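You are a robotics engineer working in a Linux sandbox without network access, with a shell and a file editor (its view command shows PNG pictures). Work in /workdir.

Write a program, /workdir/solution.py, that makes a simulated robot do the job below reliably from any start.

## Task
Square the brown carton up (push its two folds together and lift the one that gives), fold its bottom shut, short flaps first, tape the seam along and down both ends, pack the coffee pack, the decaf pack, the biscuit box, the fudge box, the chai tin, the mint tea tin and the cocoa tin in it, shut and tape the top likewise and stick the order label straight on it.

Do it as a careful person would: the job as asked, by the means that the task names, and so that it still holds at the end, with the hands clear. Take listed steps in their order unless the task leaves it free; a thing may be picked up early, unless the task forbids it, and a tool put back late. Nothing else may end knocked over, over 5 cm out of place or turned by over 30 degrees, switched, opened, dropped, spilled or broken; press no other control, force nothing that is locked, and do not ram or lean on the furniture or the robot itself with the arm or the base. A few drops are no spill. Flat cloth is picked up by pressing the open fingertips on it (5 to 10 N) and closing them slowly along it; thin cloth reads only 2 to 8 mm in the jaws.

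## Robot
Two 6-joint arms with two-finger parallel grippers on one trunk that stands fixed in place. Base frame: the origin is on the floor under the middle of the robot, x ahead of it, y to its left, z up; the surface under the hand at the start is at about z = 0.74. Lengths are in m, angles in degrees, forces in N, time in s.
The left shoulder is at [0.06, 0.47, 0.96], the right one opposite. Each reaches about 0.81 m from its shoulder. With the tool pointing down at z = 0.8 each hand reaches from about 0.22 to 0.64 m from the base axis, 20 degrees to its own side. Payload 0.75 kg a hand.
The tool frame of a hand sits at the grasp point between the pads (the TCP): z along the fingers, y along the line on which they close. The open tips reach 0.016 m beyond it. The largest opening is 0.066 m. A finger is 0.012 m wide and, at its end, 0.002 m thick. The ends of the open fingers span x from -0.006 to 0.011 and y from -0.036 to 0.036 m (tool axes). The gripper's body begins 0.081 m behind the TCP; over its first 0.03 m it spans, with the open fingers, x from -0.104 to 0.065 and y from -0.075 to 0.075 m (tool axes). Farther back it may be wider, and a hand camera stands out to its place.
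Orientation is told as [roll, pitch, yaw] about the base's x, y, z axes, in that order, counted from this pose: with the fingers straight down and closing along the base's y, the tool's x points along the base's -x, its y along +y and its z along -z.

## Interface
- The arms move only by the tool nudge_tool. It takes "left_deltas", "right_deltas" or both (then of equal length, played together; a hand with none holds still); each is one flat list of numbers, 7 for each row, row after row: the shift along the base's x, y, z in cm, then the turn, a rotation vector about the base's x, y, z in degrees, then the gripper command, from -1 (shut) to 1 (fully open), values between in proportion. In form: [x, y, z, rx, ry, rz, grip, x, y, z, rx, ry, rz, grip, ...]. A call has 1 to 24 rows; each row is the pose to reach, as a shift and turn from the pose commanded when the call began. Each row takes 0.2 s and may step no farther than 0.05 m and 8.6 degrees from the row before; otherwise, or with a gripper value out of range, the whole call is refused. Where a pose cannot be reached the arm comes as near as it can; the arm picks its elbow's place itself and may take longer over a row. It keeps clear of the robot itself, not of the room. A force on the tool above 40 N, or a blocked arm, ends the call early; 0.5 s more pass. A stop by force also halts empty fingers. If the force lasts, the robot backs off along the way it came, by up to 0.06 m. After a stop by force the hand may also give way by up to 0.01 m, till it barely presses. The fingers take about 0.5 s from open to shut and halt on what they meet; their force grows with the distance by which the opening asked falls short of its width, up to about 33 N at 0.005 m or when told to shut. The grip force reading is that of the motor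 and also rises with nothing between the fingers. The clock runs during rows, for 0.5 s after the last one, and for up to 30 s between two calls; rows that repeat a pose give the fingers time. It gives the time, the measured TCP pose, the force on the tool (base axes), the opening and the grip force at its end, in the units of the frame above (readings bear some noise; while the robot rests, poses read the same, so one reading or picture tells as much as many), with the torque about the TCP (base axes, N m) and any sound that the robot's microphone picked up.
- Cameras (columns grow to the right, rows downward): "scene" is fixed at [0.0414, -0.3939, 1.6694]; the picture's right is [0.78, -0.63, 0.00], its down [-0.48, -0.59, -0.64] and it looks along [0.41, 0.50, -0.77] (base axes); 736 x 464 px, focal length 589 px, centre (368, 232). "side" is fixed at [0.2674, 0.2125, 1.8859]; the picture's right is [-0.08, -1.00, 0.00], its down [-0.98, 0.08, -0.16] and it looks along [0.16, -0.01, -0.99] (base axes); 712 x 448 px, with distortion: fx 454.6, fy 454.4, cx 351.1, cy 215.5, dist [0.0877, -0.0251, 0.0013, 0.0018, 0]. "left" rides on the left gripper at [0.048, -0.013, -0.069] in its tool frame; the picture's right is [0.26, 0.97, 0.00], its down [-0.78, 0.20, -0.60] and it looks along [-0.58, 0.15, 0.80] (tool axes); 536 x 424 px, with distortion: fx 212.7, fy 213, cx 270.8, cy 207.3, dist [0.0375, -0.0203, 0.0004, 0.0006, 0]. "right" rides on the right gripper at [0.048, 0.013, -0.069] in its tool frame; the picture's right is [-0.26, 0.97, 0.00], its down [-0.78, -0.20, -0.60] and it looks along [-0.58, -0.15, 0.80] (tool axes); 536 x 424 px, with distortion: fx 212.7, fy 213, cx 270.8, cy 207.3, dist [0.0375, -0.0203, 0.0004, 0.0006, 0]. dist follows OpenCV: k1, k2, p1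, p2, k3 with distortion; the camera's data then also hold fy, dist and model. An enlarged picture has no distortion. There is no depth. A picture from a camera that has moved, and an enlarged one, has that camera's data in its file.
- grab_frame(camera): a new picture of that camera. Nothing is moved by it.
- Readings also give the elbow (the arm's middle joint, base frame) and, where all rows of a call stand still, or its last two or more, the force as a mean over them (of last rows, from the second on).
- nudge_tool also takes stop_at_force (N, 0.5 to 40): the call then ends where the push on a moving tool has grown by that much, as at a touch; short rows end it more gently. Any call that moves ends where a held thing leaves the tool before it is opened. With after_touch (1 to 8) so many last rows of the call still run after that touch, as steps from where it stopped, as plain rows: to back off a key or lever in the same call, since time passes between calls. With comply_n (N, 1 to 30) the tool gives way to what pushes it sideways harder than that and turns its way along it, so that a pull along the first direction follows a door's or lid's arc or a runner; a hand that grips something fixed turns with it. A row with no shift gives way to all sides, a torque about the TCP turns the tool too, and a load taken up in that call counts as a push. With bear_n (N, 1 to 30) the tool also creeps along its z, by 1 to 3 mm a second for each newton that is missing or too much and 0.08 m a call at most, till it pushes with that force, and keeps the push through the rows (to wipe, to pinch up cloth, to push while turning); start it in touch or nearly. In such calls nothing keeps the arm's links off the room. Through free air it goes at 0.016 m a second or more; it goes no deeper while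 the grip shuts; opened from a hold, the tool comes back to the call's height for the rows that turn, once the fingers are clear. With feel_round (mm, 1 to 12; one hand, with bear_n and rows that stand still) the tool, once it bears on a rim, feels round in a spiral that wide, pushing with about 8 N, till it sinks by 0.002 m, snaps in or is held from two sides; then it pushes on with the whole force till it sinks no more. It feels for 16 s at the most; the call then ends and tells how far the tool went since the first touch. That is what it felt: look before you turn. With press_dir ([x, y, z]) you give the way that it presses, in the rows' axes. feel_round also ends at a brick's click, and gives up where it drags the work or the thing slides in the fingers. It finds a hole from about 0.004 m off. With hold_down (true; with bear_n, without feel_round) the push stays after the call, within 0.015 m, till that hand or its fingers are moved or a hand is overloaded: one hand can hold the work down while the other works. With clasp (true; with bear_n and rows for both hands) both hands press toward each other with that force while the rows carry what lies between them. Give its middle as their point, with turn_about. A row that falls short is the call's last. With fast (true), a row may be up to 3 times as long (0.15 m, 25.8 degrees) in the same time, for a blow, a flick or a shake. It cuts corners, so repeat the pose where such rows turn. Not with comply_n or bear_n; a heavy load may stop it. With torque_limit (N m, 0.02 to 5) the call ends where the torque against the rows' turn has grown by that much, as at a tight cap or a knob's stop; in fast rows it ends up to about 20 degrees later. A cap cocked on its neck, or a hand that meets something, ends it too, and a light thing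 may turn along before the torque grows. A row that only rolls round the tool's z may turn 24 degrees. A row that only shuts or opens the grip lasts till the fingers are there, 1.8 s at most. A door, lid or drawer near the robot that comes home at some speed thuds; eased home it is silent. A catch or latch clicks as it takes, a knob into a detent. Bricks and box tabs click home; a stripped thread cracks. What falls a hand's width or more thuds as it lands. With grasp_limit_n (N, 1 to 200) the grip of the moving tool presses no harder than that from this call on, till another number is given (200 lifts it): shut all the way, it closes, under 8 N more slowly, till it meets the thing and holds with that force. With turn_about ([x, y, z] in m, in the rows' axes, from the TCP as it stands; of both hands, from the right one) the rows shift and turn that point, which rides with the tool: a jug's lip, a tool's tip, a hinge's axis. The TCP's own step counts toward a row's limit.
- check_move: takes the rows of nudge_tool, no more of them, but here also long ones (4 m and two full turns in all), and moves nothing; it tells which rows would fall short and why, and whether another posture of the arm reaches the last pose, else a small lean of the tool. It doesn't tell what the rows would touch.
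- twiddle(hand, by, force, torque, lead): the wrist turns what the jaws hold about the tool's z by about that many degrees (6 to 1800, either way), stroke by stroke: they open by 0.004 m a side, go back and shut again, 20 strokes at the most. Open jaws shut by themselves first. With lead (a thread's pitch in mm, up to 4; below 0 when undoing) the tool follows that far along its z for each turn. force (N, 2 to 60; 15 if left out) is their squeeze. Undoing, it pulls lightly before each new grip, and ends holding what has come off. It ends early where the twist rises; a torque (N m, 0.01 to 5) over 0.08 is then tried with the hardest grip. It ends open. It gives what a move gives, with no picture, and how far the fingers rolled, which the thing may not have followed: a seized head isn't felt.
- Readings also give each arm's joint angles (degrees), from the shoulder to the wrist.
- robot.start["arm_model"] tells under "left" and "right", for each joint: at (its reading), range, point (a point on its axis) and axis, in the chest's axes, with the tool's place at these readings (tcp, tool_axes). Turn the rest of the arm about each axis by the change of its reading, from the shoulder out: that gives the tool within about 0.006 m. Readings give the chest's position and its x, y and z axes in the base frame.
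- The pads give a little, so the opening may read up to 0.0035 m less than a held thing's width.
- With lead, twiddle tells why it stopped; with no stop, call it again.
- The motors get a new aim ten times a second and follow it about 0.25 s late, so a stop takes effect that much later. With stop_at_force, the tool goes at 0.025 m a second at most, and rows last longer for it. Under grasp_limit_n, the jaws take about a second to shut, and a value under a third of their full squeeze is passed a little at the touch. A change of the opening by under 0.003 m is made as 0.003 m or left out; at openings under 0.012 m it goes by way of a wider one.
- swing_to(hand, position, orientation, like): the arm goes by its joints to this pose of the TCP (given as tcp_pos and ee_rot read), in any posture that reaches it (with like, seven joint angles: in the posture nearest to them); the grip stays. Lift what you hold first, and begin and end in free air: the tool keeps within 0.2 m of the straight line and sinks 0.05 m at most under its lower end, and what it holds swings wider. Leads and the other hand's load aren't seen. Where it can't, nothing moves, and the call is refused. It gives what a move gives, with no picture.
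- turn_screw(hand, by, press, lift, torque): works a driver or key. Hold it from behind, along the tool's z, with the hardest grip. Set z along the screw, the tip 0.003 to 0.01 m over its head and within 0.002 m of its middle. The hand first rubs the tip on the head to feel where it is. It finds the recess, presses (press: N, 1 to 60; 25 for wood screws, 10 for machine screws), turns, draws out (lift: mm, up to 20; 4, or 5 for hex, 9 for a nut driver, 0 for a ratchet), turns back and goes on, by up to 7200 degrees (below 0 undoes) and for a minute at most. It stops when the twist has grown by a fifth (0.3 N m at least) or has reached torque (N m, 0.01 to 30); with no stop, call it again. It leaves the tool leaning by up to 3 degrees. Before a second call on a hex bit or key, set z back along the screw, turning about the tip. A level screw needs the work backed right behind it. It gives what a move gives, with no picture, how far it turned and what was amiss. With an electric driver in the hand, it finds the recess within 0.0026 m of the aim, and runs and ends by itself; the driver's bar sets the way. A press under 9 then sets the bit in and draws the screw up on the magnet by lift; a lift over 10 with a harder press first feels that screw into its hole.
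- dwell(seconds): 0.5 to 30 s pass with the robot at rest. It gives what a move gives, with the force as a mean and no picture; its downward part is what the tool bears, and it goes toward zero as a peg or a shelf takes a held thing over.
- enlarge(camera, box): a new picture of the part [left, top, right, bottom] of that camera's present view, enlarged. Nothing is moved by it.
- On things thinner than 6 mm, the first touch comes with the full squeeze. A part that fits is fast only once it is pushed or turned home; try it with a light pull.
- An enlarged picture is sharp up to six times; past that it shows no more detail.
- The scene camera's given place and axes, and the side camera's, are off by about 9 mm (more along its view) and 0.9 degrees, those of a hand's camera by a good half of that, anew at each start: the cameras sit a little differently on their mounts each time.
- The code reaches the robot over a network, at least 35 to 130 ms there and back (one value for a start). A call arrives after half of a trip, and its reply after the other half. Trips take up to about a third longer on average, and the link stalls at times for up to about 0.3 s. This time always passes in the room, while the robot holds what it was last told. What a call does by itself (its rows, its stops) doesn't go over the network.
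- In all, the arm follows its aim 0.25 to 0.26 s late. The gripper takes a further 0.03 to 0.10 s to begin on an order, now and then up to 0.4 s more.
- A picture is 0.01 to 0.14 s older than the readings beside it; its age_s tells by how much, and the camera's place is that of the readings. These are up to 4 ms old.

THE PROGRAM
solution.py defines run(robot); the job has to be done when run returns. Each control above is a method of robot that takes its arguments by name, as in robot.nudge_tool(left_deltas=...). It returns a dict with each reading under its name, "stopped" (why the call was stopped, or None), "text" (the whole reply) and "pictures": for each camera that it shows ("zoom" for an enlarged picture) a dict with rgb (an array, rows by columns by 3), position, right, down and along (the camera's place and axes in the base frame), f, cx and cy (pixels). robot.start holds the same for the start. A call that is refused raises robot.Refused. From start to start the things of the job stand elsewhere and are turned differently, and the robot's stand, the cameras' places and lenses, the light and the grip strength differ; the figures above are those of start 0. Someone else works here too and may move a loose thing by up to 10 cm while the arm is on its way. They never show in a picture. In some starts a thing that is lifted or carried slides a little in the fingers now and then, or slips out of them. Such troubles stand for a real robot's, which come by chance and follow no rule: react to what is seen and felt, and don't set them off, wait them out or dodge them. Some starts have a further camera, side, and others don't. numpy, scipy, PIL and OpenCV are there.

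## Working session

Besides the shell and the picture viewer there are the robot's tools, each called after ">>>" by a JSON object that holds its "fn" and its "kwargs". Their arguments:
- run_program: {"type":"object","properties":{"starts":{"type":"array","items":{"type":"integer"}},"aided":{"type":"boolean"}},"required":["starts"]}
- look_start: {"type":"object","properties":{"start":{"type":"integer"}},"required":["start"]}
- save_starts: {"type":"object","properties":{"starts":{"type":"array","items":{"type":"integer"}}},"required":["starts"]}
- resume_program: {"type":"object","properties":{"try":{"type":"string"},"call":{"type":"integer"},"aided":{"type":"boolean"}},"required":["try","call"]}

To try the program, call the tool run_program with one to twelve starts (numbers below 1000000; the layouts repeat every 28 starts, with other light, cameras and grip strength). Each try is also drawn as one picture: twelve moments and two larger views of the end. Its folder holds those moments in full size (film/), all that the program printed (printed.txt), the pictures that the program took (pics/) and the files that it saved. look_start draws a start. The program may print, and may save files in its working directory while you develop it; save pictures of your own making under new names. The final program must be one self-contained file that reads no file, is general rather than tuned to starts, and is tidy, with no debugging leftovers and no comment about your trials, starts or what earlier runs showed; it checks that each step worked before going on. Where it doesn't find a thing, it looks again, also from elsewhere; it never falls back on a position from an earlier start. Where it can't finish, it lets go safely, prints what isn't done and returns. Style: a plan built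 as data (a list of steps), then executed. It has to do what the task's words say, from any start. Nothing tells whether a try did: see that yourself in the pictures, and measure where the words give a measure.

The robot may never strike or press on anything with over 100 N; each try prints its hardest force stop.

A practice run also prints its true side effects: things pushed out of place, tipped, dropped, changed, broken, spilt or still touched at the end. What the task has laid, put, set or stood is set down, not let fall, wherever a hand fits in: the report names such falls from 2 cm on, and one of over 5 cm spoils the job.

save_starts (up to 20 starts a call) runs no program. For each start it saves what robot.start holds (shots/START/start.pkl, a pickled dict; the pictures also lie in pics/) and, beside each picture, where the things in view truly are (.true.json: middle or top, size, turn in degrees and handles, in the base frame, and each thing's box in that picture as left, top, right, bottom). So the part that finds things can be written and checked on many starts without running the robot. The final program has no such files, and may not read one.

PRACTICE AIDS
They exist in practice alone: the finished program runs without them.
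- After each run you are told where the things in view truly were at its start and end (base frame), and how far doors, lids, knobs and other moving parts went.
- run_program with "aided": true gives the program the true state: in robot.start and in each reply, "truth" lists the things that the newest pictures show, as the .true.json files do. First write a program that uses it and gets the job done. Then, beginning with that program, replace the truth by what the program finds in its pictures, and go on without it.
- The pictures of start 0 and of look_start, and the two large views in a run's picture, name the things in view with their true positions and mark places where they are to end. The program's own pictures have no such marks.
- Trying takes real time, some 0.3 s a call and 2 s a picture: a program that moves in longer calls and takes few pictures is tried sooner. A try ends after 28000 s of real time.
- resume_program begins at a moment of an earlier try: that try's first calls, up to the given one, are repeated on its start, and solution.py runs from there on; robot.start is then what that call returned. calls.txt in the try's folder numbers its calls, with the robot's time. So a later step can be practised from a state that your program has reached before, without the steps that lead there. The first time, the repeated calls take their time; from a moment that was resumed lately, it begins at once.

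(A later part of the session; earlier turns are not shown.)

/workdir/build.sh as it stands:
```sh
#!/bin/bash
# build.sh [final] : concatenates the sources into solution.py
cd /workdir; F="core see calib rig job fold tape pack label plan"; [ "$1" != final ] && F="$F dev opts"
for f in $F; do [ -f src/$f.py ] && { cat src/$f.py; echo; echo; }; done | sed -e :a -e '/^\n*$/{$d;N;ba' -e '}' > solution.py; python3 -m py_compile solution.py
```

```bash
cd /workdir; cat src/fold.py
```

```text
# ---------------------------------------------------------------- the job: the carton


def on_flap(top, outward, along, fold, radius, off=0.0):
    """A point on an upper flap's outer face, or so far off it, and that face's normal; `outward` tells which flap."""
    hinge = outward * (vec(LENGTH, WIDTH, 0) + BOARD) / 2 + along + Z * (HINGES[int(outward[1] != 0)] - HINGES[1])
    c, s = math.cos(math.radians(fold)), math.sin(math.radians(fold))
    normal = outward * c + Z * s
    return top @ (hinge + radius * (Z * c - outward * s) + (BOARD + off) * normal), top.R @ normal


def pinch(flap, along, depth, skew, roll):
    """The tool pose that has a flap between the pads, so far from its free edge."""
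    return flap.pose @ Pose((along, 0, FLAP - depth), tool_axes(rot(Y, skew) @ -Z, roll * Y))


def at_fold(carton, shear, forward, up=0.0, width=0.066):
    """The right hand's pose, leaning forward, with its outer fingertip at the lying carton's fold that gives."""
    fold = vec(0, -0.117, 0.003 + up) - WIDTH * rot(X, -shear) @ Y
    return carton.ground @ fingertip(fold, rot(X, np.interp(shear, [10, 90], [15, 40])) @ tool_axes(lean(forward, 0), Y), -width / 2)


def at_fence(carton, shear, x):
    """The left hand's pose with its fingertips against the lying carton's other fold, so far along it."""
    up = np.interp(shear, [62, 100], [0, 0.065])
    axes = tool_axes(lean(np.interp(shear, [30, 62, 100], [18, 24, 58]), -90), Y)
    return carton.ground @ fingertip(vec(x, 0.124 - up / math.tan(math.radians(shear)), 0.004 + up), axes, -0.004)


def way_up(carton):
    """The poses by which the lying tube comes to stand on the work spot."""
    end = Pose(vec(*SPOT, TABLE + HINGES[1] + FLAP), np.column_stack([Y, X, -Z]))
    half = vec(LENGTH / 2 + BOARD, WIDTH / 2 + BOARD, HINGES[1] + FLAP)
    poses = [carton.pose.toward(end, t) for t in np.linspace(0, 1, 17)]
    return [Pose(vec(*pose.p[:2], TABLE + np.abs(pose.R[2]) @ half + 0.04), pose.R) for pose in poses] + [end]


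FENCE_PLACES, FOLD_LEANS = (0, -0.015, 0.015, -0.03, 0.03), (0, 8, 15, 22, 30, 38)


class Folder(Eyes):
    """Squares, moves, folds and turns the carton."""

    def lean_for_fold(self):
        return best_of([(less(ease(self.right, [at_fold(self.carton, shear, forward) for shear in (FLAT, 60, 133)], enough=5), abs(forward - 8) / 10), forward)
                        for forward in FOLD_LEANS], "reach the carton's fold")

    def spare_at_folds(self):
        """The degrees that the two arms have to spare at the flat carton's folds, and the millimetres of room round the right hand."""
        carton, room = self.carton, self.rig.clearance(self.right, 0.066, self.obstacles(self.carton)[1:])
        left = max(min(self.left.slack(at_fence(carton, shear, x)) for shear in (FLAT, 100)) for x in FENCE_PLACES)
        right = max(min(self.right.slack(at_fold(carton, shear, forward)) for shear in (FLAT, 60, 133)) for forward in FOLD_LEANS)
        return vec(left, right, right > 1 and 1000 * room(at_fold(carton, FLAT, self.lean_for_fold()).shifted(-0.026 * carton.ground.R[:, 1])))

    def handy_place(self):
        """The flat carton's state at a place nearby where it can be squared and stood up; by choice, where it lies."""
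        carton, known, across, options = self.carton, self.carton.state, self.carton.ground.R[:2, 1], []
        outline = lambda: np.linspace(carton.corners, np.roll(carton.corners, 1, 1), 5).reshape(-1, 3)
        for forth, aside, share in product((0, 0.03, -0.03, 0.06), np.arange(0, 0.09, 0.008), (0, 0.5, 1)):
            carton.arrange(np.r_[known[:2] + forth * X[:2] + aside * across, known[2] * (1 - share), known[3:]])
            spare, stays = self.spare_at_folds(), not (forth or aside or share)
            if np.all(spare > (6, 3, 3)) and (stays or gap_to(self.gun.bulk() + self.label.bulk(), outline()) > 0.005):
                options.append((np.minimum(spare, (16, 6, 14)).sum() - math.hypot(forth, aside) / 0.01 - abs(share * known[2]) / 8, carton.state))
            if stays and options and self.can_stand(known):
                return known
        place = next((state for _, state in sorted(options, key=lambda option: -option[0])[:60] if self.can_stand(state)), known)
        carton.arrange(known)
        return place

    def can_stand(self, state):
        """Whether the carton could be stood up once it is squared from this state, also if that leaves it a little off."""
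        def can(nearer, turn):
            self.carton.arrange(np.r_[state[:3] + (-nearer, 0, turn), 88, state[4:]])
            return any(self.holds_to_stand())
        always = can(0, 0) and can(0.012, 3) and can(0.012, -3)
        self.carton.arrange(state)
        return always

    def slide_flat(self, place):
        """Slides the flat carton to a place, under a fingertip of each hand."""
        rig, left, right, carton = self.rig, self.left, self.right, self.carton
        moves = lambda: [carton.ground.toward(Pose(vec(*place[:2], TABLE), rot(Z, place[2])), t) @ carton.ground.inv() for t in np.linspace(0, 1, 4)]
        for item in self.goods.values():
            if gap_to(carton.bulk(), np.vstack([move.inv() @ item.pose @ block(item.size) for move in moves()])) < 0.005:
                self.fetch(item)

        def plan():
            options, room = [], rig.clearance(left, 0.008, self.obstacles(carton)[1:])
            for x, y, tilt in product((0, 0.04, -0.04, -0.08), (0.07, 0.095), (18, 30, 42)):
                pose = carton.ground @ fingertip(vec(x, y, 0.0105), tool_axes(lean(tilt, -90), Y), -0.004)
                options.append((less(ease(left, [pose.shifted(0.066 * Z)] + [move @ pose for move in moves()], room), abs(x) / 0.04 + tilt / 20), pose))
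            poses = {left: best_of(options, "slide the carton"),
                     right: at_fold(carton, FLAT, self.lean_for_fold(), 0.004).shifted(0.07 * carton.ground.R[:, 1])}
            return {arm: [pose.shifted(0.066 * Z)] for arm, pose in poses.items()}, poses

        ways = {arm: [move @ pose for move in moves()] for arm, pose in self.approach(carton, plan).items()}
        drag = lambda way: np.outer([0, 1, 1, 1], 1.5 * unit(way[-1].p - way[0].p + 1e-6)) - 4 * Z
        rig.follow({arm: [way[0].shifted(0.012 * Z)] for arm, way in ways.items()}, speed=0.05, grips={left: jaws(0.008)}, grasp_limit_n=200)
        rig.follow(ways, speed=0.04, loads={arm: drag(way) for arm, way in ways.items()}, touching=self.arms)
        rig.follow({arm: [arm.aim.shifted(0.07 * Z)] for arm in self.arms})
        carton.arrange(place)
        self.watch()

    def free_folds(self):
        for _ in range(3):
            place = self.handy_place() if self.carton.state[SHEAR] < 6 else self.carton.state
            if np.all(place == self.carton.state):
                return
            self.slide_flat(place)

    def square(self):
        """Pushes the flat carton's folds together, raises the one that gives and creases the tube open.

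        It gives only to a push between its two layers, so the fingertips find their height from the table.
        On the way up the right jaws narrow, till they sit on the corner and can press it down.
        """
        rig, left, right, carton = self.rig, self.left, self.right, self.carton
        first = FLAT if carton.state[SHEAR] < 6 else min(carton.state[SHEAR], 80)
        width = lambda shear: np.interp(shear, [max(first, 30), max(first + 10, 70)], [0.066, 0.014])
        straddle = lambda shear, forward, up=0.0: at_fold(carton, shear, forward, up, width(shear))
        fence = partial(at_fence, carton)
        stand = lambda x: fence(first, x).shifted(0.008 * carton.ground.R[:, 1] + 0.003 * Z)

        def places():
            room = rig.clearance(left, 0.008, self.obstacles(carton)[1:])
            return [(less(ease(left, [stand(x), fence(100, x)], room), 100 * abs(x)), x) for x in FENCE_PLACES]

        def plan():
            x, forward, across = best_of(places(), "hold the carton's fold"), self.lean_for_fold(), carton.ground.R[:, 1]
            return {left: [stand(x).shifted(0.075 * Z)], right: [straddle(first, forward).shifted(0.07 * Z - 0.026 * across)]}, (x, forward)

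        def squeeze(*shears):
            """Takes the fingers along with the folds; gives how far they are apart in the end."""
            rig.follow({left: [fence(s, x) for s in shears], right: [straddle(s, forward, up) for s in shears]}, speed=0.07, touching=self.arms,
                       grips={right: [jaws(width(s)) for s in shears]},
                       loads={left: [-0.85 * (push(s) @ across) * across - np.interp(s, [55, 62], [4, 0]) * Z for s in shears],
                              right: [push(s) for s in shears]})
            return norm(left.pose @ vec(0.0025, 0, 0.016) - right.pose @ vec(0.0025, -0.033, 0.016))

        for item in sorted(self.goods.values(), key=lambda item: item.gap(stand(0).p))[:2]:
            if all(score is None for score, _ in places()):
                self.fetch(item)
        x, forward = self.approach(carton, plan)
        across, up = carton.ground.R[:, 1], (0.001, 0.0025, -0.0005)[self.attempt % 3] if first == FLAT else 0.0
        ready = {left: stand(x), right: straddle(first, forward).shifted(-0.026 * across)}
        push = lambda s: (carton.ground.R @ unit(LENGTH * Y + WIDTH * rot(X, -s) @ Y) * np.interp(s, [FLAT, 5, 10, 20, 45, 90], [6, 21, 21, 15, 8, 3])
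                          - np.interp(s, [80, 100], [0, 6]) * Z)
        rig.grip(left, 0.008, grasp_limit_n=200)
        rig.follow({arm: [pose.shifted(0.01 * Z)] for arm, pose in ready.items()}, speed=0.1)
        rig.settle(left, right, within=0.003)
        rig.follow({arm: [pose] for arm, pose in ready.items()}, speed=0.05, touching=self.arms)
        if first == FLAT:
            rig.follow({left: [ready[left].shifted(-0.005 * Z)], right: [ready[right].shifted(-0.011 * Z)]},
                       loads=dict.fromkeys(self.arms, -2 * Z), speed=0.03, touching=self.arms)
            up += (right.pose @ vec(0.0025, -0.033, 0.016))[2] - TABLE - 0.006 * math.sin(math.radians(forward))
            for gap in (0.026, 0.02, 0.014, 0.008):
                rig.move(right, straddle(first, forward, up).shifted(-gap * across), speed=0.03)
            carton.expect([0, 1], carton.state[:2] + 0.008 * across[:2])  # the left fingertip keeps its hold on the table
        rig.follow({left: [fence(first, x)], right: [straddle(first, forward, up)]}, loads={left: -4 * Z}, speed=0.03, touching=self.arms)
        apart = squeeze(first, first)
        if first == FLAT and not 0.005 < apart - squeeze(5, 10, 20, 30) < 0.026:
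            squeeze(20, 10, first)
            rig.follow({arm: [pose, pose.shifted(0.08 * Z)] for arm, pose in ready.items()}, touching=self.arms)
            raise Failed("the fold doesn't give")
        squeeze(*[s for s in (10, 20, 30, 40, 50, 55, 62, 70, 80, 90, 100) if s > (30 if first == FLAT else first)])
        rig.push(left, left.aim.shifted(0.02 * across), left.aim.shifted(0.14 * across + 0.06 * Z), speed=0.2)
        rig.push(right, *[straddle(s, forward) for s in (110, 120, 133)], load=[push(s) for s in (110, 120, 133)], speed=0.07)
        rig.wait(8)
        rig.push(right, *[straddle(s, forward) for s in (125, 115, 105, 95, 85)], load=np.outer([-5, -5, -4, -2, 0], Z), speed=0.08)
        rig.move(right, right.aim.back(0.06))
        carton.expect(SHEAR, 88)
        self.watch()

    def is_square(self):
        return abs(self.carton.state[SHEAR] - 90) < 10

    def holds(self, manners, way):
        """The free ways to pinch a flap and take the carton through some poses: (score, (arm, first pose, pose)).

        A manner is (cost, arm, flap, how far the pinch may bend it at first, along, depth, skew, roll).
        """
        rig, carton, blocks = self.rig, self.carton, self.obstacles(self.carton)
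        for cost, arm, number, bend, *manner in manners:
            flap = carton.pieces[number]
            pose = pinch(flap, *manner)
            first, poses = pose.turned(flap.pose.R[:, 0], bend), [place @ carton.pose.inv() @ pose for place in way]
            score = ease(arm, [first.back(0.06).shifted(0.02 * Z), first] + poses + [poses[-1].back(0.06)], enough=4)
            beside = [block for piece in carton.pieces[4:] if piece is not flap for block in piece.bulk()]
            if score and ease(arm, [first], rig.clearance(arm, 0.045, beside)) and ease(arm, poses, rig.clearance(arm, 0.045, blocks)):
                yield score - cost, (arm, first, pose)

    def carry_by_flap(self, holds, way, what):
        """Pinches a flap by the best of the holds that one function gives, and takes the carton along the way that another gives."""
        rig, carton = self.rig, self.carton

        def plan():
            arm, first, _ = choice = best_of(holds(), what)
            return {arm: [first.back(0.045).shifted(0.02 * Z)]}, choice

        arm, first, pose = self.approach(carton, plan)
        rig.move(arm, first, speed=0.08, grip=jaws(0.045))
        if rig.grip(arm, 0, grasp_limit_n=200) < 0.0008:
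            raise Failed("the flap isn't between the fingers")
        rig.push(arm, *[place @ carton.pose.inv() @ pose for place in way()], speed=0.1, spin=35)
        rig.grip(arm, 0.04, hold=2)
        rig.move(arm, arm.aim.back(0.06))

    def holds_to_stand(self):
        return self.holds([(abs(skew - 30) / 10 + 80 * along - bend / 4, arm, LOWER[1], bend, -arm.side * along, 0.012, -arm.side * skew, roll)
                           for arm, bend, along, skew, roll in product(self.arms, (0, -8, -14), (0, 0.025, 0.06), (30, 45), (1, -1))], way_up(self.carton))

    def stand_up(self):
        """Stands the tube on the work spot with its bottom flaps up."""
        carton = self.carton
        self.carry_by_flap(self.holds_to_stand, partial(way_up, carton), "stand the carton up")
        carton.lying = False
        carton.arrange(np.r_[SPOT, 90, 90, np.zeros(8)])
        self.watch()

    def is_standing(self):
        return not self.carton.lying

    def shift(self, yaw, lift):
        """Brings the carton onto the work spot at a yaw, by an upright long flap."""
        carton = self.carton
        end = lambda: Pose(vec(*SPOT, carton.pose.p[2]), rot(Z, yaw))
        way = lambda: [carton.pose.toward(end(), t).shifted(lift * Z) for t in np.linspace(0, 1, 7)] + [end()]
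        for _ in range(4):
            if carton.pose.is_near(end(), 0.015, 5) or self.are_folded(LONG, 25):
                return
            manners = [(abs(skew) / 20 + abs(carton.state[flap]) / 3, arm, flap, 0, 0, 0.016, skew, roll)
                       for arm, flap, skew, roll in product(self.arms, LONG, (0, -20, 20, -35, 35), (1, -1))]
            self.carry_by_flap(lambda: self.holds(manners, way()), way, "move the carton")
            carton.expect([0, 1, 2], [*SPOT, yaw])
            self.watch()
        raise Failed("the carton doesn't get to the work spot")

    def fold_short(self, most, slants):
        """Folds both short flaps in, past level, and holds them there till the creases keep them down."""
        rig, carton = self.rig, self.carton

        def hand(arm, fold, off=0.0):
            top = carton.top.turned(Z, 180 * (carton.state[2] < 0))
            point, normal = on_flap(top, arm.side * X, -0.042 * Y, fold, 0.055, off)
            slant = np.tan(np.radians([np.interp(fold, [0, most], slants), 25]))
            return fingertip(point, top.R @ tool_axes(-vec(arm.side * slant[0], slant[1], 1), X)), normal

        def sweep(folds, force):
            rig.follow({arm: [hand(arm, fold)[0] for fold in folds] for arm in self.arms}, speed=0.08, touching=self.arms,
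                       loads={arm: [-force(fold) * hand(arm, fold)[1] for fold in folds] for arm in self.arms})

        first = lambda: min(0, *carton.state[SHORT])
        self.approach(carton, lambda: ({arm: [hand(arm, first(), 0.03)[0].shifted(0.06 * Z)] for arm in self.arms}, None))
        rig.follow({arm: [arm.aim] * 3 + [hand(arm, first(), 0.014)[0]] for arm in self.arms}, grips=dict.fromkeys(self.arms, -1), grasp_limit_n=200)
        rig.settle(*self.arms, within=0.003)
        sweep(np.linspace(first(), most, 14), lambda fold: np.interp(fold, [0, 70], [0, 6.5]))
        rig.wait(8)
        sweep(np.linspace(most - 15, most / 2, 5), lambda fold: np.interp(fold, [most / 2 + 15, most - 15], [0, 3]))
        rig.follow({arm: [arm.aim.shifted(0.14 * Z)] for arm in self.arms})
        carton.expect(SHORT, 0.61 * most)
        self.watch()

    def are_folded(self, flaps, least):
        return self.carton.state[flaps].min() > least

    def trap_short(self):
        """Wedges the springy short flaps down and folds one long flap over them, which then keeps them in."""
        rig, left, right, carton = self.rig, self.left, self.right, self.carton
        wedge = lambda: carton.top @ fingertip(vec(0.052, 0.015, -0.008), rot(Y, -20) @ tool_axes(lean(12, 90), -X), -0.034)

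        def hand(fold):
            pose = max((fingertip(vec(0.097, (WIDTH + BOARD) / 2, 0.055), tool_axes(lean(45, 180), roll * Y)) for roll in (1, -1)), key=lambda p: p.R[2, 0])
            return carton.top @ pose.turned(X, fold, Y * (WIDTH + BOARD) / 2)

        first = lambda: hand(carton.state[LONG[0]])
        self.approach(carton, lambda: ({left: [wedge().shifted(0.14 * Z)], right: [first().back(0.065)]}, None))
        rig.follow({left: [wedge().shifted(0.06 * Z)], right: [first()]}, speed=0.08, grips={right: jaws(0.033)})
        if rig.grip(right, 0, grasp_limit_n=200) < 0.0008:
            raise Failed("the flap isn't between the fingers")
        rig.push(left, wedge(), load=-3 * Z)
        rig.push(right, *map(hand, (10, 20, 30, 45)), load=-4 * Z, spin=25)
        rig.push(left, wedge().shifted(0.14 * Z), wedge().shifted(0.15 * Z + 0.1 * Y), speed=0.12)
        rig.push(right, hand(55), hand(70), load=-4 * Z, spin=25)
        rig.wait(4)
        rig.push(right, hand(55), hand(40), spin=25)
        rig.grip(right, 0.033, hold=2)
        rig.move(right, hand(40).back(0.07))
        carton.expect(LONG[0], 40)
        self.watch()

    def fold_long(self):
        """Folds both long flaps shut; the left hand stays on them, a finger on each.

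        Stiff flaps are folded together, each backing the other; one that is creased is pinned down first.
        """
        rig, left, right, carton = self.rig, self.left, self.right, self.carton

        def hand(arm, share, off=0.0):
            first = carton.state[LONG[arm is right]]
            fold = np.interp(share, [0, 1], [np.interp(first, [-90, 0, 8, 48], [-90, 0, 0, 38]), 90])
            point, normal = on_flap(carton.top, arm.side * Y, X * (-0.027 if arm is left else -0.05), fold, np.interp(fold, [0, 45], [0.076, 0.064]), off)
            axes = carton.top.R @ tool_axes(lean(45 if arm is left else 52, -90 * arm.side), -X)
            return fingertip(point, axes, -0.033 * (arm is left)), normal * np.clip(0.2 + 4.5 * share, 0, 1)

        def sweep(shares, forces):
            rig.follow({arm: [hand(arm, share)[0] for share in shares[arm]] for arm in self.arms}, speed=0.06, touching=self.arms,
                       loads={arm: [-force * hand(arm, share)[1] for share in shares[arm]] for arm, force in zip(self.arms, forces)})

        self.approach(carton, lambda: ({arm: [hand(arm, 0, 0.04)[0].shifted(0.04 * Z)] for arm in self.arms}, None))
        rig.follow({arm: [arm.aim] * 2 + [hand(arm, 0, 0.014)[0]] for arm in self.arms}, grips={right: -1}, grasp_limit_n=200)
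        rig.settle(left, right, within=0.003)
        before, shares = carton.pose, np.linspace(0, 1, 10)
        if carton.state[LONG[0]] > 20:
            sweep({left: shares, right: [0]}, (7, 0))
            sweep({left: [1], right: shares}, (14, 7))
        else:
            sweep({left: shares, right: shares}, (7, 7))
        pivot = left.aim @ vec(0.0025, -0.033, 0.016)
        way = [left.aim.turned(carton.top.R[:, 1], 7, pivot).turned(Z, turn, pivot) for turn in (0, 13, 26, 38)] + [left.aim.turned(Z, 38, pivot)]
        rig.push(left, *way, load=np.outer([-7, -7, -7, -7, -15], Z), spin=25)
        self.holding = left.aim
        rig.move(right, right.aim.shifted(0.015 * Z), right.aim.back(0.12).shifted(0.03 * Z))
        carton.expect(UPPER, 90)
        self.watch(right)
        if not (self.are_folded(LONG, 80) and before.is_near(carton.pose, 0.02, 6)):
            raise Failed("a long flap isn't held down")

    def tilt_between(self, views):
        """By how much the carton between the shut fingertips has rolled past upright, by the outline of its long walls."""
        points, shown = [], []
        for view in views:
            wall = Pose(view.arm.pose @ vec(0.0025, 0, 0.016), self.carton.pose.R)
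            pixels, tip, eye = np.array(list(product(*[range(3, n, 6) for n in view.size]))), view.project(wall.p)[0], wall.inv() @ view.pose
            sights = view.sights(pixels) @ eye.R.T
            fingers = view.at(BLACK.mask(view), pixels) | (pixels[:, 1] > tip[1] + 0.35 * np.abs(pixels[:, 0] - tip[0]))
            shown.append(np.where(view.at(CARD.mask(view), pixels), 1, fingers - 1) * (sights[:, 1] * eye.p[1] < 0))
            points.append(eye.p - sights * eye.p[1] / sights[:, 1:2])
        points, shown, half = np.vstack(points), np.concatenate(shown), vec(LENGTH / 2 + BOARD, 1, HINGES[1] + FLAP / 2)
        fit = lambda tilt, slid: shown[np.all(np.abs(points @ rot(Y, -tilt) - vec(0.01, 0, slid)) < half, 1)].sum()
        return max((fit(tilt, slid), tilt) for tilt, slid in product(range(-50, 120, 4), (0.005, 0.012, 0.019)))[1]

    def turn_over(self):
        """Takes the carton between two fingertips below its middle, so that its weight helps as they roll it over, and sets it down.

        It slips round them by chance, so they look how it hangs and roll it upright; lower down, the table keeps it so.
        """
        rig, carton = self.rig, self.carton

        def hand(arm, x, height, roll, off=0.0):
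            along = lean(79, -90 * arm.side)
            axes = tool_axes(along, rot(along, roll * arm.side) @ (-arm.side * X))
            return carton.pose @ fingertip(vec(x, arm.side * (WIDTH / 2 + BOARD + off), TABLE + height - carton.pose.p[2]), axes)

        def go(*way, force=6.0, **options):
            rig.follow({arm: [hand(arm, *point) for point in way] for arm in self.arms}, speed=0.1, touching=self.arms,
                       loads={arm: -arm.side * force * carton.pose.R[:, 1] for arm in self.arms}, **options)

        self.approach(carton, lambda: ({arm: [hand(arm, 0.012, 0.15, -55, 0.06)] for arm in self.arms}, None))
        rig.follow({arm: [arm.aim] * 3 + [hand(arm, 0.012, 0.101, -55, 0.012)] for arm in self.arms}, grips=dict.fromkeys(self.arms, -1), grasp_limit_n=200)
        rig.settle(*self.arms)
        go((0.012, 0.101, -55), hold=1)
        go((0.012, 0.21, -55))
        roll = 90
        go((0.027, 0.21, 20), (0.042, 0.21, roll), hold=2)
        for _ in range(4):
            tilt = self.tilt_between([rig.look(arm) for arm in self.arms])
            if abs(tilt + 8) < 15:
                break
            roll = np.clip(roll - tilt - 8, -10, 140)
            go((0.042, 0.21, roll), hold=2)
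        go((-0.02, 0.17, roll), (-0.02, 0.132, roll), (-0.018, 0.115, 130), (-0.014, 0.0905, 130))
        go((-0.014, 0.0905, 130, 0.005), (-0.014, 0.11, 130, 0.04), (-0.014, 0.16, 130, 0.06), force=0.0)

    def is_open_side_up(self):
        """Whether the carton stands with its taped side out of sight."""
        carton = self.carton
        carton.expect(LOWER + UPPER, [90] * 4 + [0] * 4)
        if taped_share(self.watch(), carton.top.shifted((FLAP - BOARD) * Z), SEAM) > 0.5:
            carton.expect(LOWER + UPPER, [0] * 4 + [90] * 4)
        return not self.are_folded(LONG, 45)
```

```bash
cd /workdir; ./build.sh; cat src/plan.py; cat src/rig.py
```

```text
# ---------------------------------------------------------------- the plan


class Job(Labeller):
    def let_go(self):
        """Draws the hands back from whatever they are at, and sets down what they still hold."""
        rig = self.rig
        for arm in self.arms:
            if arm.holds and arm.holds is not self.label and rig.grip(arm, 0, hold=9) < 0.01:
                arm.holds.on_table = arm.holds.has_fallen = True
                arm.holds.arrange(place_of(arm.pose @ arm.in_hand))
                arm.carry()
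            if not arm.holds:
                rig.grip(arm, max(0.04, arm.opening), grasp_limit_n=200)
            room, pose = rig.clearance(arm, arm.opening), arm.aim
            ways = [[pose.back(0.05).shifted(0.03 * Z)], [pose.shifted(0.06 * Z)], [pose.back(0.04)], [pose.shifted(0.1 * Z), pose.shifted(0.2 * Z)],
                    [pose.shifted(0.025 * X + 0.01 * Z), pose.shifted(0.03 * X + 0.08 * Z)]]
            way = max((way for way in ways if ease(arm, way)), default=[pose],
                      key=lambda way: min(room(way[-1]), 0.02) + min(room(pose.toward(way[0], 0.5)), 0.01))
            rig.move(arm, *way, speed=0.1)
        for arm in self.arms:
            if arm.holds in self.goods.values():
                self.put_aside(arm)
        if not self.gun.on_table:
            self.put_gun()

    def recover(self):
        self.let_go()
        if self.gun.has_fallen:
            self.seek(self.gun)
        if self.carton.pose:
            self.watch()
        if self.gun.has_fallen and self.gun.gap(SPOT) < WORK_RADIUS:
            self.put_gun()


SHUT_AND_TAPE = [(Job.fold_long,), (Job.take_gun,), (Job.tape,), (Job.put_gun,)]
GUN_BACK = ("see that the gun is back in its place", [(Job.put_gun,)], (Job.is_gun_back,))
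# stages: what is to be done, the steps that do it, and the check that tells whether it is
PLAN = [
    ("find the things", [(Job.survey,)], (Job.are_found,)),
    ("make room for the carton", [(Job.make_room,)], (Job.has_room,)),
    ("square the carton up", [(Job.free_folds,), (Job.square,)], (Job.is_square,)),
    ("stand it up", [(Job.stand_up,)], (Job.is_standing,)),
    ("fold the bottom's short flaps", [(Job.shift, 90, 0.02), (Job.fold_short, 150, (45, 0))], (Job.are_folded, SHORT, 70)),
    ("shut and tape the bottom", [(Job.shift, -18, 0.02), *SHUT_AND_TAPE], (Job.is_taped,)),
    GUN_BACK,
    ("turn the carton over", [(Job.turn_over,)], (Job.is_open_side_up,)),
    *[("pack the " + name, [(Job.watch,), (Job.shift, PACKING_YAW, 0.003), (Job.pack, name)], (Job.is_packed, name)) for name in SLOTS],
    ("fold the top's short flaps", [(Job.watch,), (Job.shift, -68, 0.003), (Job.fold_short, 122, (32, 8))], (Job.are_folded, SHORT, 55)),
    ("fold a long flap over them", [(Job.trap_short,)], (Job.are_folded, LONG[:1], 25)),
    ("shut and tape the top", [(Job.shift, -18, 0.003), *SHUT_AND_TAPE], (Job.is_taped,)),
    ("take the label", [(Job.take_label,)], (Job.has_label,)),
    ("stick it on", [(Job.lay_label,), (Job.smooth_label,)], (Job.is_labelled,)),
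    GUN_BACK,
]
TRIES, PATIENCE = 5, 450  # how often a stage is tried, and for how many seconds each time


def do_stage(job, name, steps, check):
    """Does a stage's steps till its check is passed; after a mishap, the check tells whether they are still needed."""
    call = lambda step, *arguments: step(job, *arguments)
    for job.attempt in range(TRIES):
        job.rig.allow(PATIENCE)
        try:
            if job.attempt:
                job.recover()
                if call(*check):
                    return True
            for step in steps:
                call(*step)
            if call(*check):
                return True
            print("%s: it didn't work" % name)
        except Exception as trouble:
            print("%s: %s" % (name, trouble))
    return False


def run(robot):
    job = Job(robot)
    for done, stage in enumerate(PLAN):
        if not do_stage(job, *stage):
            print("Not done: " + "; ".join(name for name, _, _ in PLAN[done:]))
            job.rig.allow(PATIENCE)
            try:
                job.let_go()
            except Exception as trouble:
                print("letting go: %s" % trouble)
            return
    print("Done.")
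# ---------------------------------------------------------------- moving

ROW_TIME, MOST_ROWS, ROW_LIMIT = 0.2, 24, vec(0.049, 8.5)
JOINT_SWEEP = vec(1, 1, 1, 0.6, 0.6, 0.55)  # how much each joint moves the hand, by comparison
EASY_RANGE = np.array([[-90, 110], [-60, 62], [50, 160], [-165, 165], [15, 118], [-168, 168]], float)


class Failed(Exception):
    """A step can't be done."""


class Overload(Failed):
    """A move was stopped by force; it has the rows that are left, {arm: [(pose, grip, force), ...]}."""

    def __init__(self, why, rows):
        super().__init__(why)
        self.rows = rows


class Rig:
    """Moves the two arms along paths of absolute poses."""

    def __init__(self, robot, obstacles):
        self.robot, self.obstacles = robot, obstacles
        self.left, self.right = Arm("left", robot.start), Arm("right", robot.start)
        self.arms = [self.left, self.right]
        self.reply, self.sounds, self.deadline = robot.start, [], math.inf

    def take(self, reply):
        """Takes in the readings and sounds of a reply; fails if the call was cut short."""
        self.reply = reply
        self.sounds += [sound for line in reply["text"].splitlines() if line.startswith("heard:") for sound in line[6:].replace(",", " ").split()]
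        for arm in self.arms:
            arm.read(reply)
        short = np.array(re.findall(r"short by ([\d.]+) m and ([\d.]+) degrees", reply["text"]), float).reshape(-1, 2)
        stopped = reply.get("stopped") or ("a pose was out of reach" if np.any(short > (0.012, 4)) else None)
        if stopped:
            for arm in self.arms:
                arm.aim, arm.sent, arm.sense, arm.load = arm.pose, arm.told, np.zeros(6), np.zeros(3)
            raise Failed(stopped)

    def allow(self, seconds):
        """Sets how long the arms may go on with what comes next."""
        self.deadline = self.reply["time"] + seconds

    def other(self, arm):
        return self.arms[arm is self.left]

    def wait(self, seconds):
        self.take(self.robot.dwell(seconds=seconds))

    def play(self, rows, touching=(), **options):
        """Plays {arm: [(pose, grip, force), ...]}, all of one length."""
        orders = {}
        for arm, own in rows.items():
            q, orders[arm] = arm.posture(arm.aim if arm in touching else arm.pose, arm.joints), [arm.sent]
            for pose, _, force in own:
                order, q = arm.order(pose, force, q)
                orders[arm].append(order)
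        steps = []
        for k in range(len(own)):
            n = math.ceil(max((np.array(o[k].gap(o[k + 1])) / ROW_LIMIT).max() for o in orders.values()) + 1e-9)
            steps += [(k, (i + 1) / n) for i in range(n)]
        size = math.ceil(len(steps) / math.ceil(len(steps) / MOST_ROWS))
        for first in range(0, len(steps), size):
            args = dict(options)
            for arm, own in rows.items():
                numbers = args[arm.name + "_deltas"] = []
                for k, share in steps[first:first + size]:
                    order = orders[arm][k].toward(orders[arm][k + 1], share)
                    numbers += map(float, [*(100 * (order.p - arm.sent.p)), *turn_of(order.R @ arm.sent.R.T), own[k][1]])
                arm.sent, (arm.aim, arm.grip, arm.load) = order, own[k]
            try:
                self.take(self.robot.nudge_tool(**args))
            except Failed as stop:
                row = re.search(r"row (\d+).*force on the tool", str(stop))
                if not row:
                    raise
                k = steps[first + max(int(row[1]) - 2, 0)][0]
                raise Overload(str(stop), {arm: own[k:] for arm, own in rows.items()})
        for arm in rows:
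            if arm not in touching:
                arm.learn_sag()

    def follow(self, paths, speed=0.2, spin=40.0, grips=None, loads=None, hold=0, tries=3, **options):
        """Moves arms in step through {arm: [pose, ...]}, at so many m/s and degrees/s at most.

        `grips` and `loads` give an arm's gripper command and the force with which it is to push, for all of its poses or for each.
        The joints' friction adds to the force that is read, so a push that is stopped by force goes on more gently.
        """
        rows = {arm: [] for arm in paths}
        legs = max(len(p) for p in paths.values())
        filled = lambda first, rest: [first] + list(rest) + [rest[-1]] * (legs - len(rest))
        way = {arm: filled(arm.aim, p) for arm, p in paths.items()}
        load = {arm: filled(arm.load, np.atleast_2d((loads or {}).get(arm, np.zeros(3)))) for arm in paths}
        for k in range(legs):
            gaps = np.array([[*way[arm][k].gap(way[arm][k + 1]), norm(load[arm][k + 1] - load[arm][k])] for arm in paths])
            n = max(1, math.ceil((gaps / vec(speed, spin, 15.0)).max() / ROW_TIME - 1e-6))
            for arm in paths:
                grip = np.broadcast_to((grips or {}).get(arm, arm.grip), legs)[k]
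                rows[arm] += [(way[arm][k].toward(way[arm][k + 1], t), grip, (1 - t) * load[arm][k] + t * load[arm][k + 1])
                              for t in np.arange(1, n + 1) / n]
        for r in rows.values():
            r += [r[-1]] * hold
        pushing = {arm: [(arm.aim, arm.grip, arm.load)] for arm in self.arms if arm.load.any()}
        try:
            self.play(rows, **options)
        except Overload as stop:
            if tries == 1 or not any(own[0][2].any() for own in stop.rows.values()):
                raise
            poses, grips, forces = ({arm: [row[k] for row in own] for arm, own in {**pushing, **stop.rows}.items()} for k in range(3))
            self.follow(poses, min(speed, 0.06), spin, grips, {arm: 0.85 * np.array(own) for arm, own in forces.items()},
                        tries=tries - 1, **{**options, "touching": list(poses)})

    def move(self, arm, *poses, grip=None, load=None, **options):
        self.follow({arm: poses}, grips={} if grip is None else {arm: grip}, loads={} if load is None else {arm: load}, **options)

    def push(self, arm, *poses, speed=0.05, **options):
        """A move in touch with something."""
        self.move(arm, *poses, speed=speed, touching=[arm], **options)

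    def settle(self, *arms, within=0.0015):
        """Trims free arms onto their aims."""
        for _ in range(3):
            off = [arm for arm in arms if norm(arm.aim.p - arm.pose.p) > within]
            if off:
                self.follow({arm: [arm.aim] for arm in off})

    def grip(self, arm, width, hold=3, **options):
        """Opens or shuts the jaws where they are; gives the opening that they reach."""
        self.push(arm, arm.aim, grip=jaws(width), load=arm.load, hold=hold, **options)
        return arm.opening

    def clearance(self, arm, opening, blocks=None):
        """A function that gives the free room round an arm at some joint angles, or at a pose.

        That is for the bare arm among some blocks, or else for the arm and its load among all there is.
        """
        other = self.other(arm)
        others, radii = (np.zeros((0, 3)), np.zeros(0)) if blocks else other.balls(other.joints + other.offsets, other.opening)
        at, axes, half = (np.array(part) for part in zip(*[(pose.p, pose.R, np.array(size) / 2) for pose, size in blocks or self.obstacles()]))

        def room(q):
            points, own = arm.balls(arm.postures(q)[0][0] if isinstance(q, Pose) else q, opening, not blocks)
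            beyond = np.abs((points - at[:, None]) @ axes) - half[:, None]
            apart = np.linalg.norm(np.maximum(beyond, 0), axis=2) + np.minimum(beyond.max(2), 0)
            between = np.linalg.norm(points - others[:, None], axis=2) - radii[:, None] - 0.01
            return (np.vstack([apart, between]) - own).min()
        return room

    def route(self, arm, pose, opening, margin=0.025):
        """Joint angles along a free way to a pose, straight in the joint angles but for a detour or two; nothing if there is none."""
        room = self.clearance(arm, opening)
        first, last = arm.posture(arm.aim, arm.joints) + arm.offsets, arm.postures(pose)[0][0]
        ends = [(q, room(q) - 0.002) for q in (first, last)]
        steps = lambda a, b, size: np.linspace(a, b, 1 + math.ceil(np.abs((b - a) * JOINT_SWEEP).max() / size + 1e-6))[1:]
        needed = lambda q: min(margin, *[spare + 0.0008 * max(0, np.abs((q - end) * JOINT_SWEEP).max() - 3) for end, spare in ends])
        free = lambda a, b: all(room(q) > needed(q) for size in (12, 2.5) for q in steps(a, b, size))
        is_open = lambda q: (arm.chain(q)[1] - arm.shoulder) @ heading(-arm.side * q[0]) > 0.14 and room(q) > margin
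        length = lambda way: np.linalg.norm(np.diff(way, axis=0) * JOINT_SWEEP, axis=1).sum()
        dice = np.random.default_rng(0)
        detour = lambda t, spread: np.clip(first + t * (last - first) + dice.normal(0, spread, 6) * vec(1, 1, 1, 1.3, 1.3, 2), *EASY_RANGE.T)
        ways = [[first, last]] + sorted(([first, detour(dice.random(), dice.uniform(5, 30)), last] for _ in range(300)), key=length)
        ways += sorted(([first, detour(0.1, 20), detour(0.9, 20), last] for _ in range(600)), key=length)
        for way in ways:
            if all(map(is_open, way[1:-1])) and all(free(a, b) for a, b in zip(way, way[1:])):
                return np.vstack([first] + [steps(a, b, 1) for a, b in zip(way, way[1:])])
        return None

    def travel(self, paths, grip=None, speed=0.22, spin=40.0):
        """Takes arms clear of everything to the first poses of {arm: [pose, ...]}, and straight on through the others.

        The grip is for empty hands.
        """
        if self.reply["time"] > self.deadline:
            raise Failed("it takes too long")
        opening = lambda arm: max(arm.opening, 0.033 * (1 + (-1 if grip is None else grip)))
        ways = {arm: self.route(arm, path[0], opening(arm)) for arm, path in paths.items()}
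        blocked = [arm for arm in ways if ways[arm] is None]
        if len(blocked) == len(ways):
            raise Failed("the %s hand has no free way" % blocked[0].name)
        ways = {arm: paced(arm, way, 0.9 * ROW_TIME * vec(speed, spin)) for arm, way in ways.items() if arm not in blocked}
        if blocked or (len(ways) == 2 and meet(ways)):
            for arm in sorted(paths, key=lambda arm: arm in blocked):
                self.travel({arm: paths[arm]}, grip, speed, spin)
        else:
            self.follow({arm: [arm.chain(q)[2] for q in way[:-1]] + list(paths[arm]) for arm, way in ways.items()},
                        speed, spin, {arm: grip for arm in ways if grip is not None and not arm.holds})

    def vantage(self, arm, target, eyes):
        """The handiest pose that has an arm's camera look at a target from one of some places, the first ones by choice."""
        room, options = self.clearance(arm, 0.066), []
        for rank, eye in enumerate(eyes):
            for roll in range(0, 360, 20):
                axes = tool_axes(target - eye, heading(roll)) @ rot(Y, 12)
                pose = Pose(eye - axes @ vec(0.048, -0.013 * arm.side, -0.069), axes)
                q, slack = arm.postures(pose)[0][0], arm.slack(pose)
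                if slack > 3:
                    options.append((25 * rank + norm((q - arm.joints) * JOINT_SWEEP) / 2 - 2 * min(slack, 15), pose))
        for _, pose in sorted(options, key=lambda option: option[0]):
            if room(pose) > 0.03:
                return pose
        return None

    def look(self, arm):
        view = View(self.robot.grab_frame(camera=arm.name)["pictures"][arm.name], arm)
        if arm.grey is not None:
            view.balance(arm.grey)
            view.clear = arm.clear
        return view


def gap_to(blocks, points):
    """How near some points come to some blocks."""
    return min(np.linalg.norm(np.maximum(np.abs(pose.inv() @ np.array(points)) - np.array(size) / 2, 0), axis=1).min() for pose, size in blocks)


def paced(arm, way, most):
    """Thins out the joint angles of a way, so that each step moves and turns the tool by about so much."""
    poses = [arm.chain(q)[2] for q in way]
    sizes = np.maximum([(np.array(a.gap(b)) / most).max() for a, b in zip(poses, poses[1:])], np.abs(np.diff(way, axis=0)).max(1) / 12)
    done = np.r_[0, np.cumsum(sizes)]
    return np.column_stack([np.interp(np.linspace(0, done[-1], math.ceil(done[-1] + 1e-6) + 1)[1:], done, joint) for joint in way.T])


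def meet(ways):
    """Whether two arms come near each other when they go their ways in step."""
    for k in range(max(map(len, ways.values()))):
        (a, ra), (b, rb) = (arm.balls(way[min(k, len(way) - 1)], 0.066) for arm, way in ways.items())
        if (np.linalg.norm(a[:, None] - b, axis=2) - ra[:, None] - rb).min() < 0.03:
            return True
    return False
```

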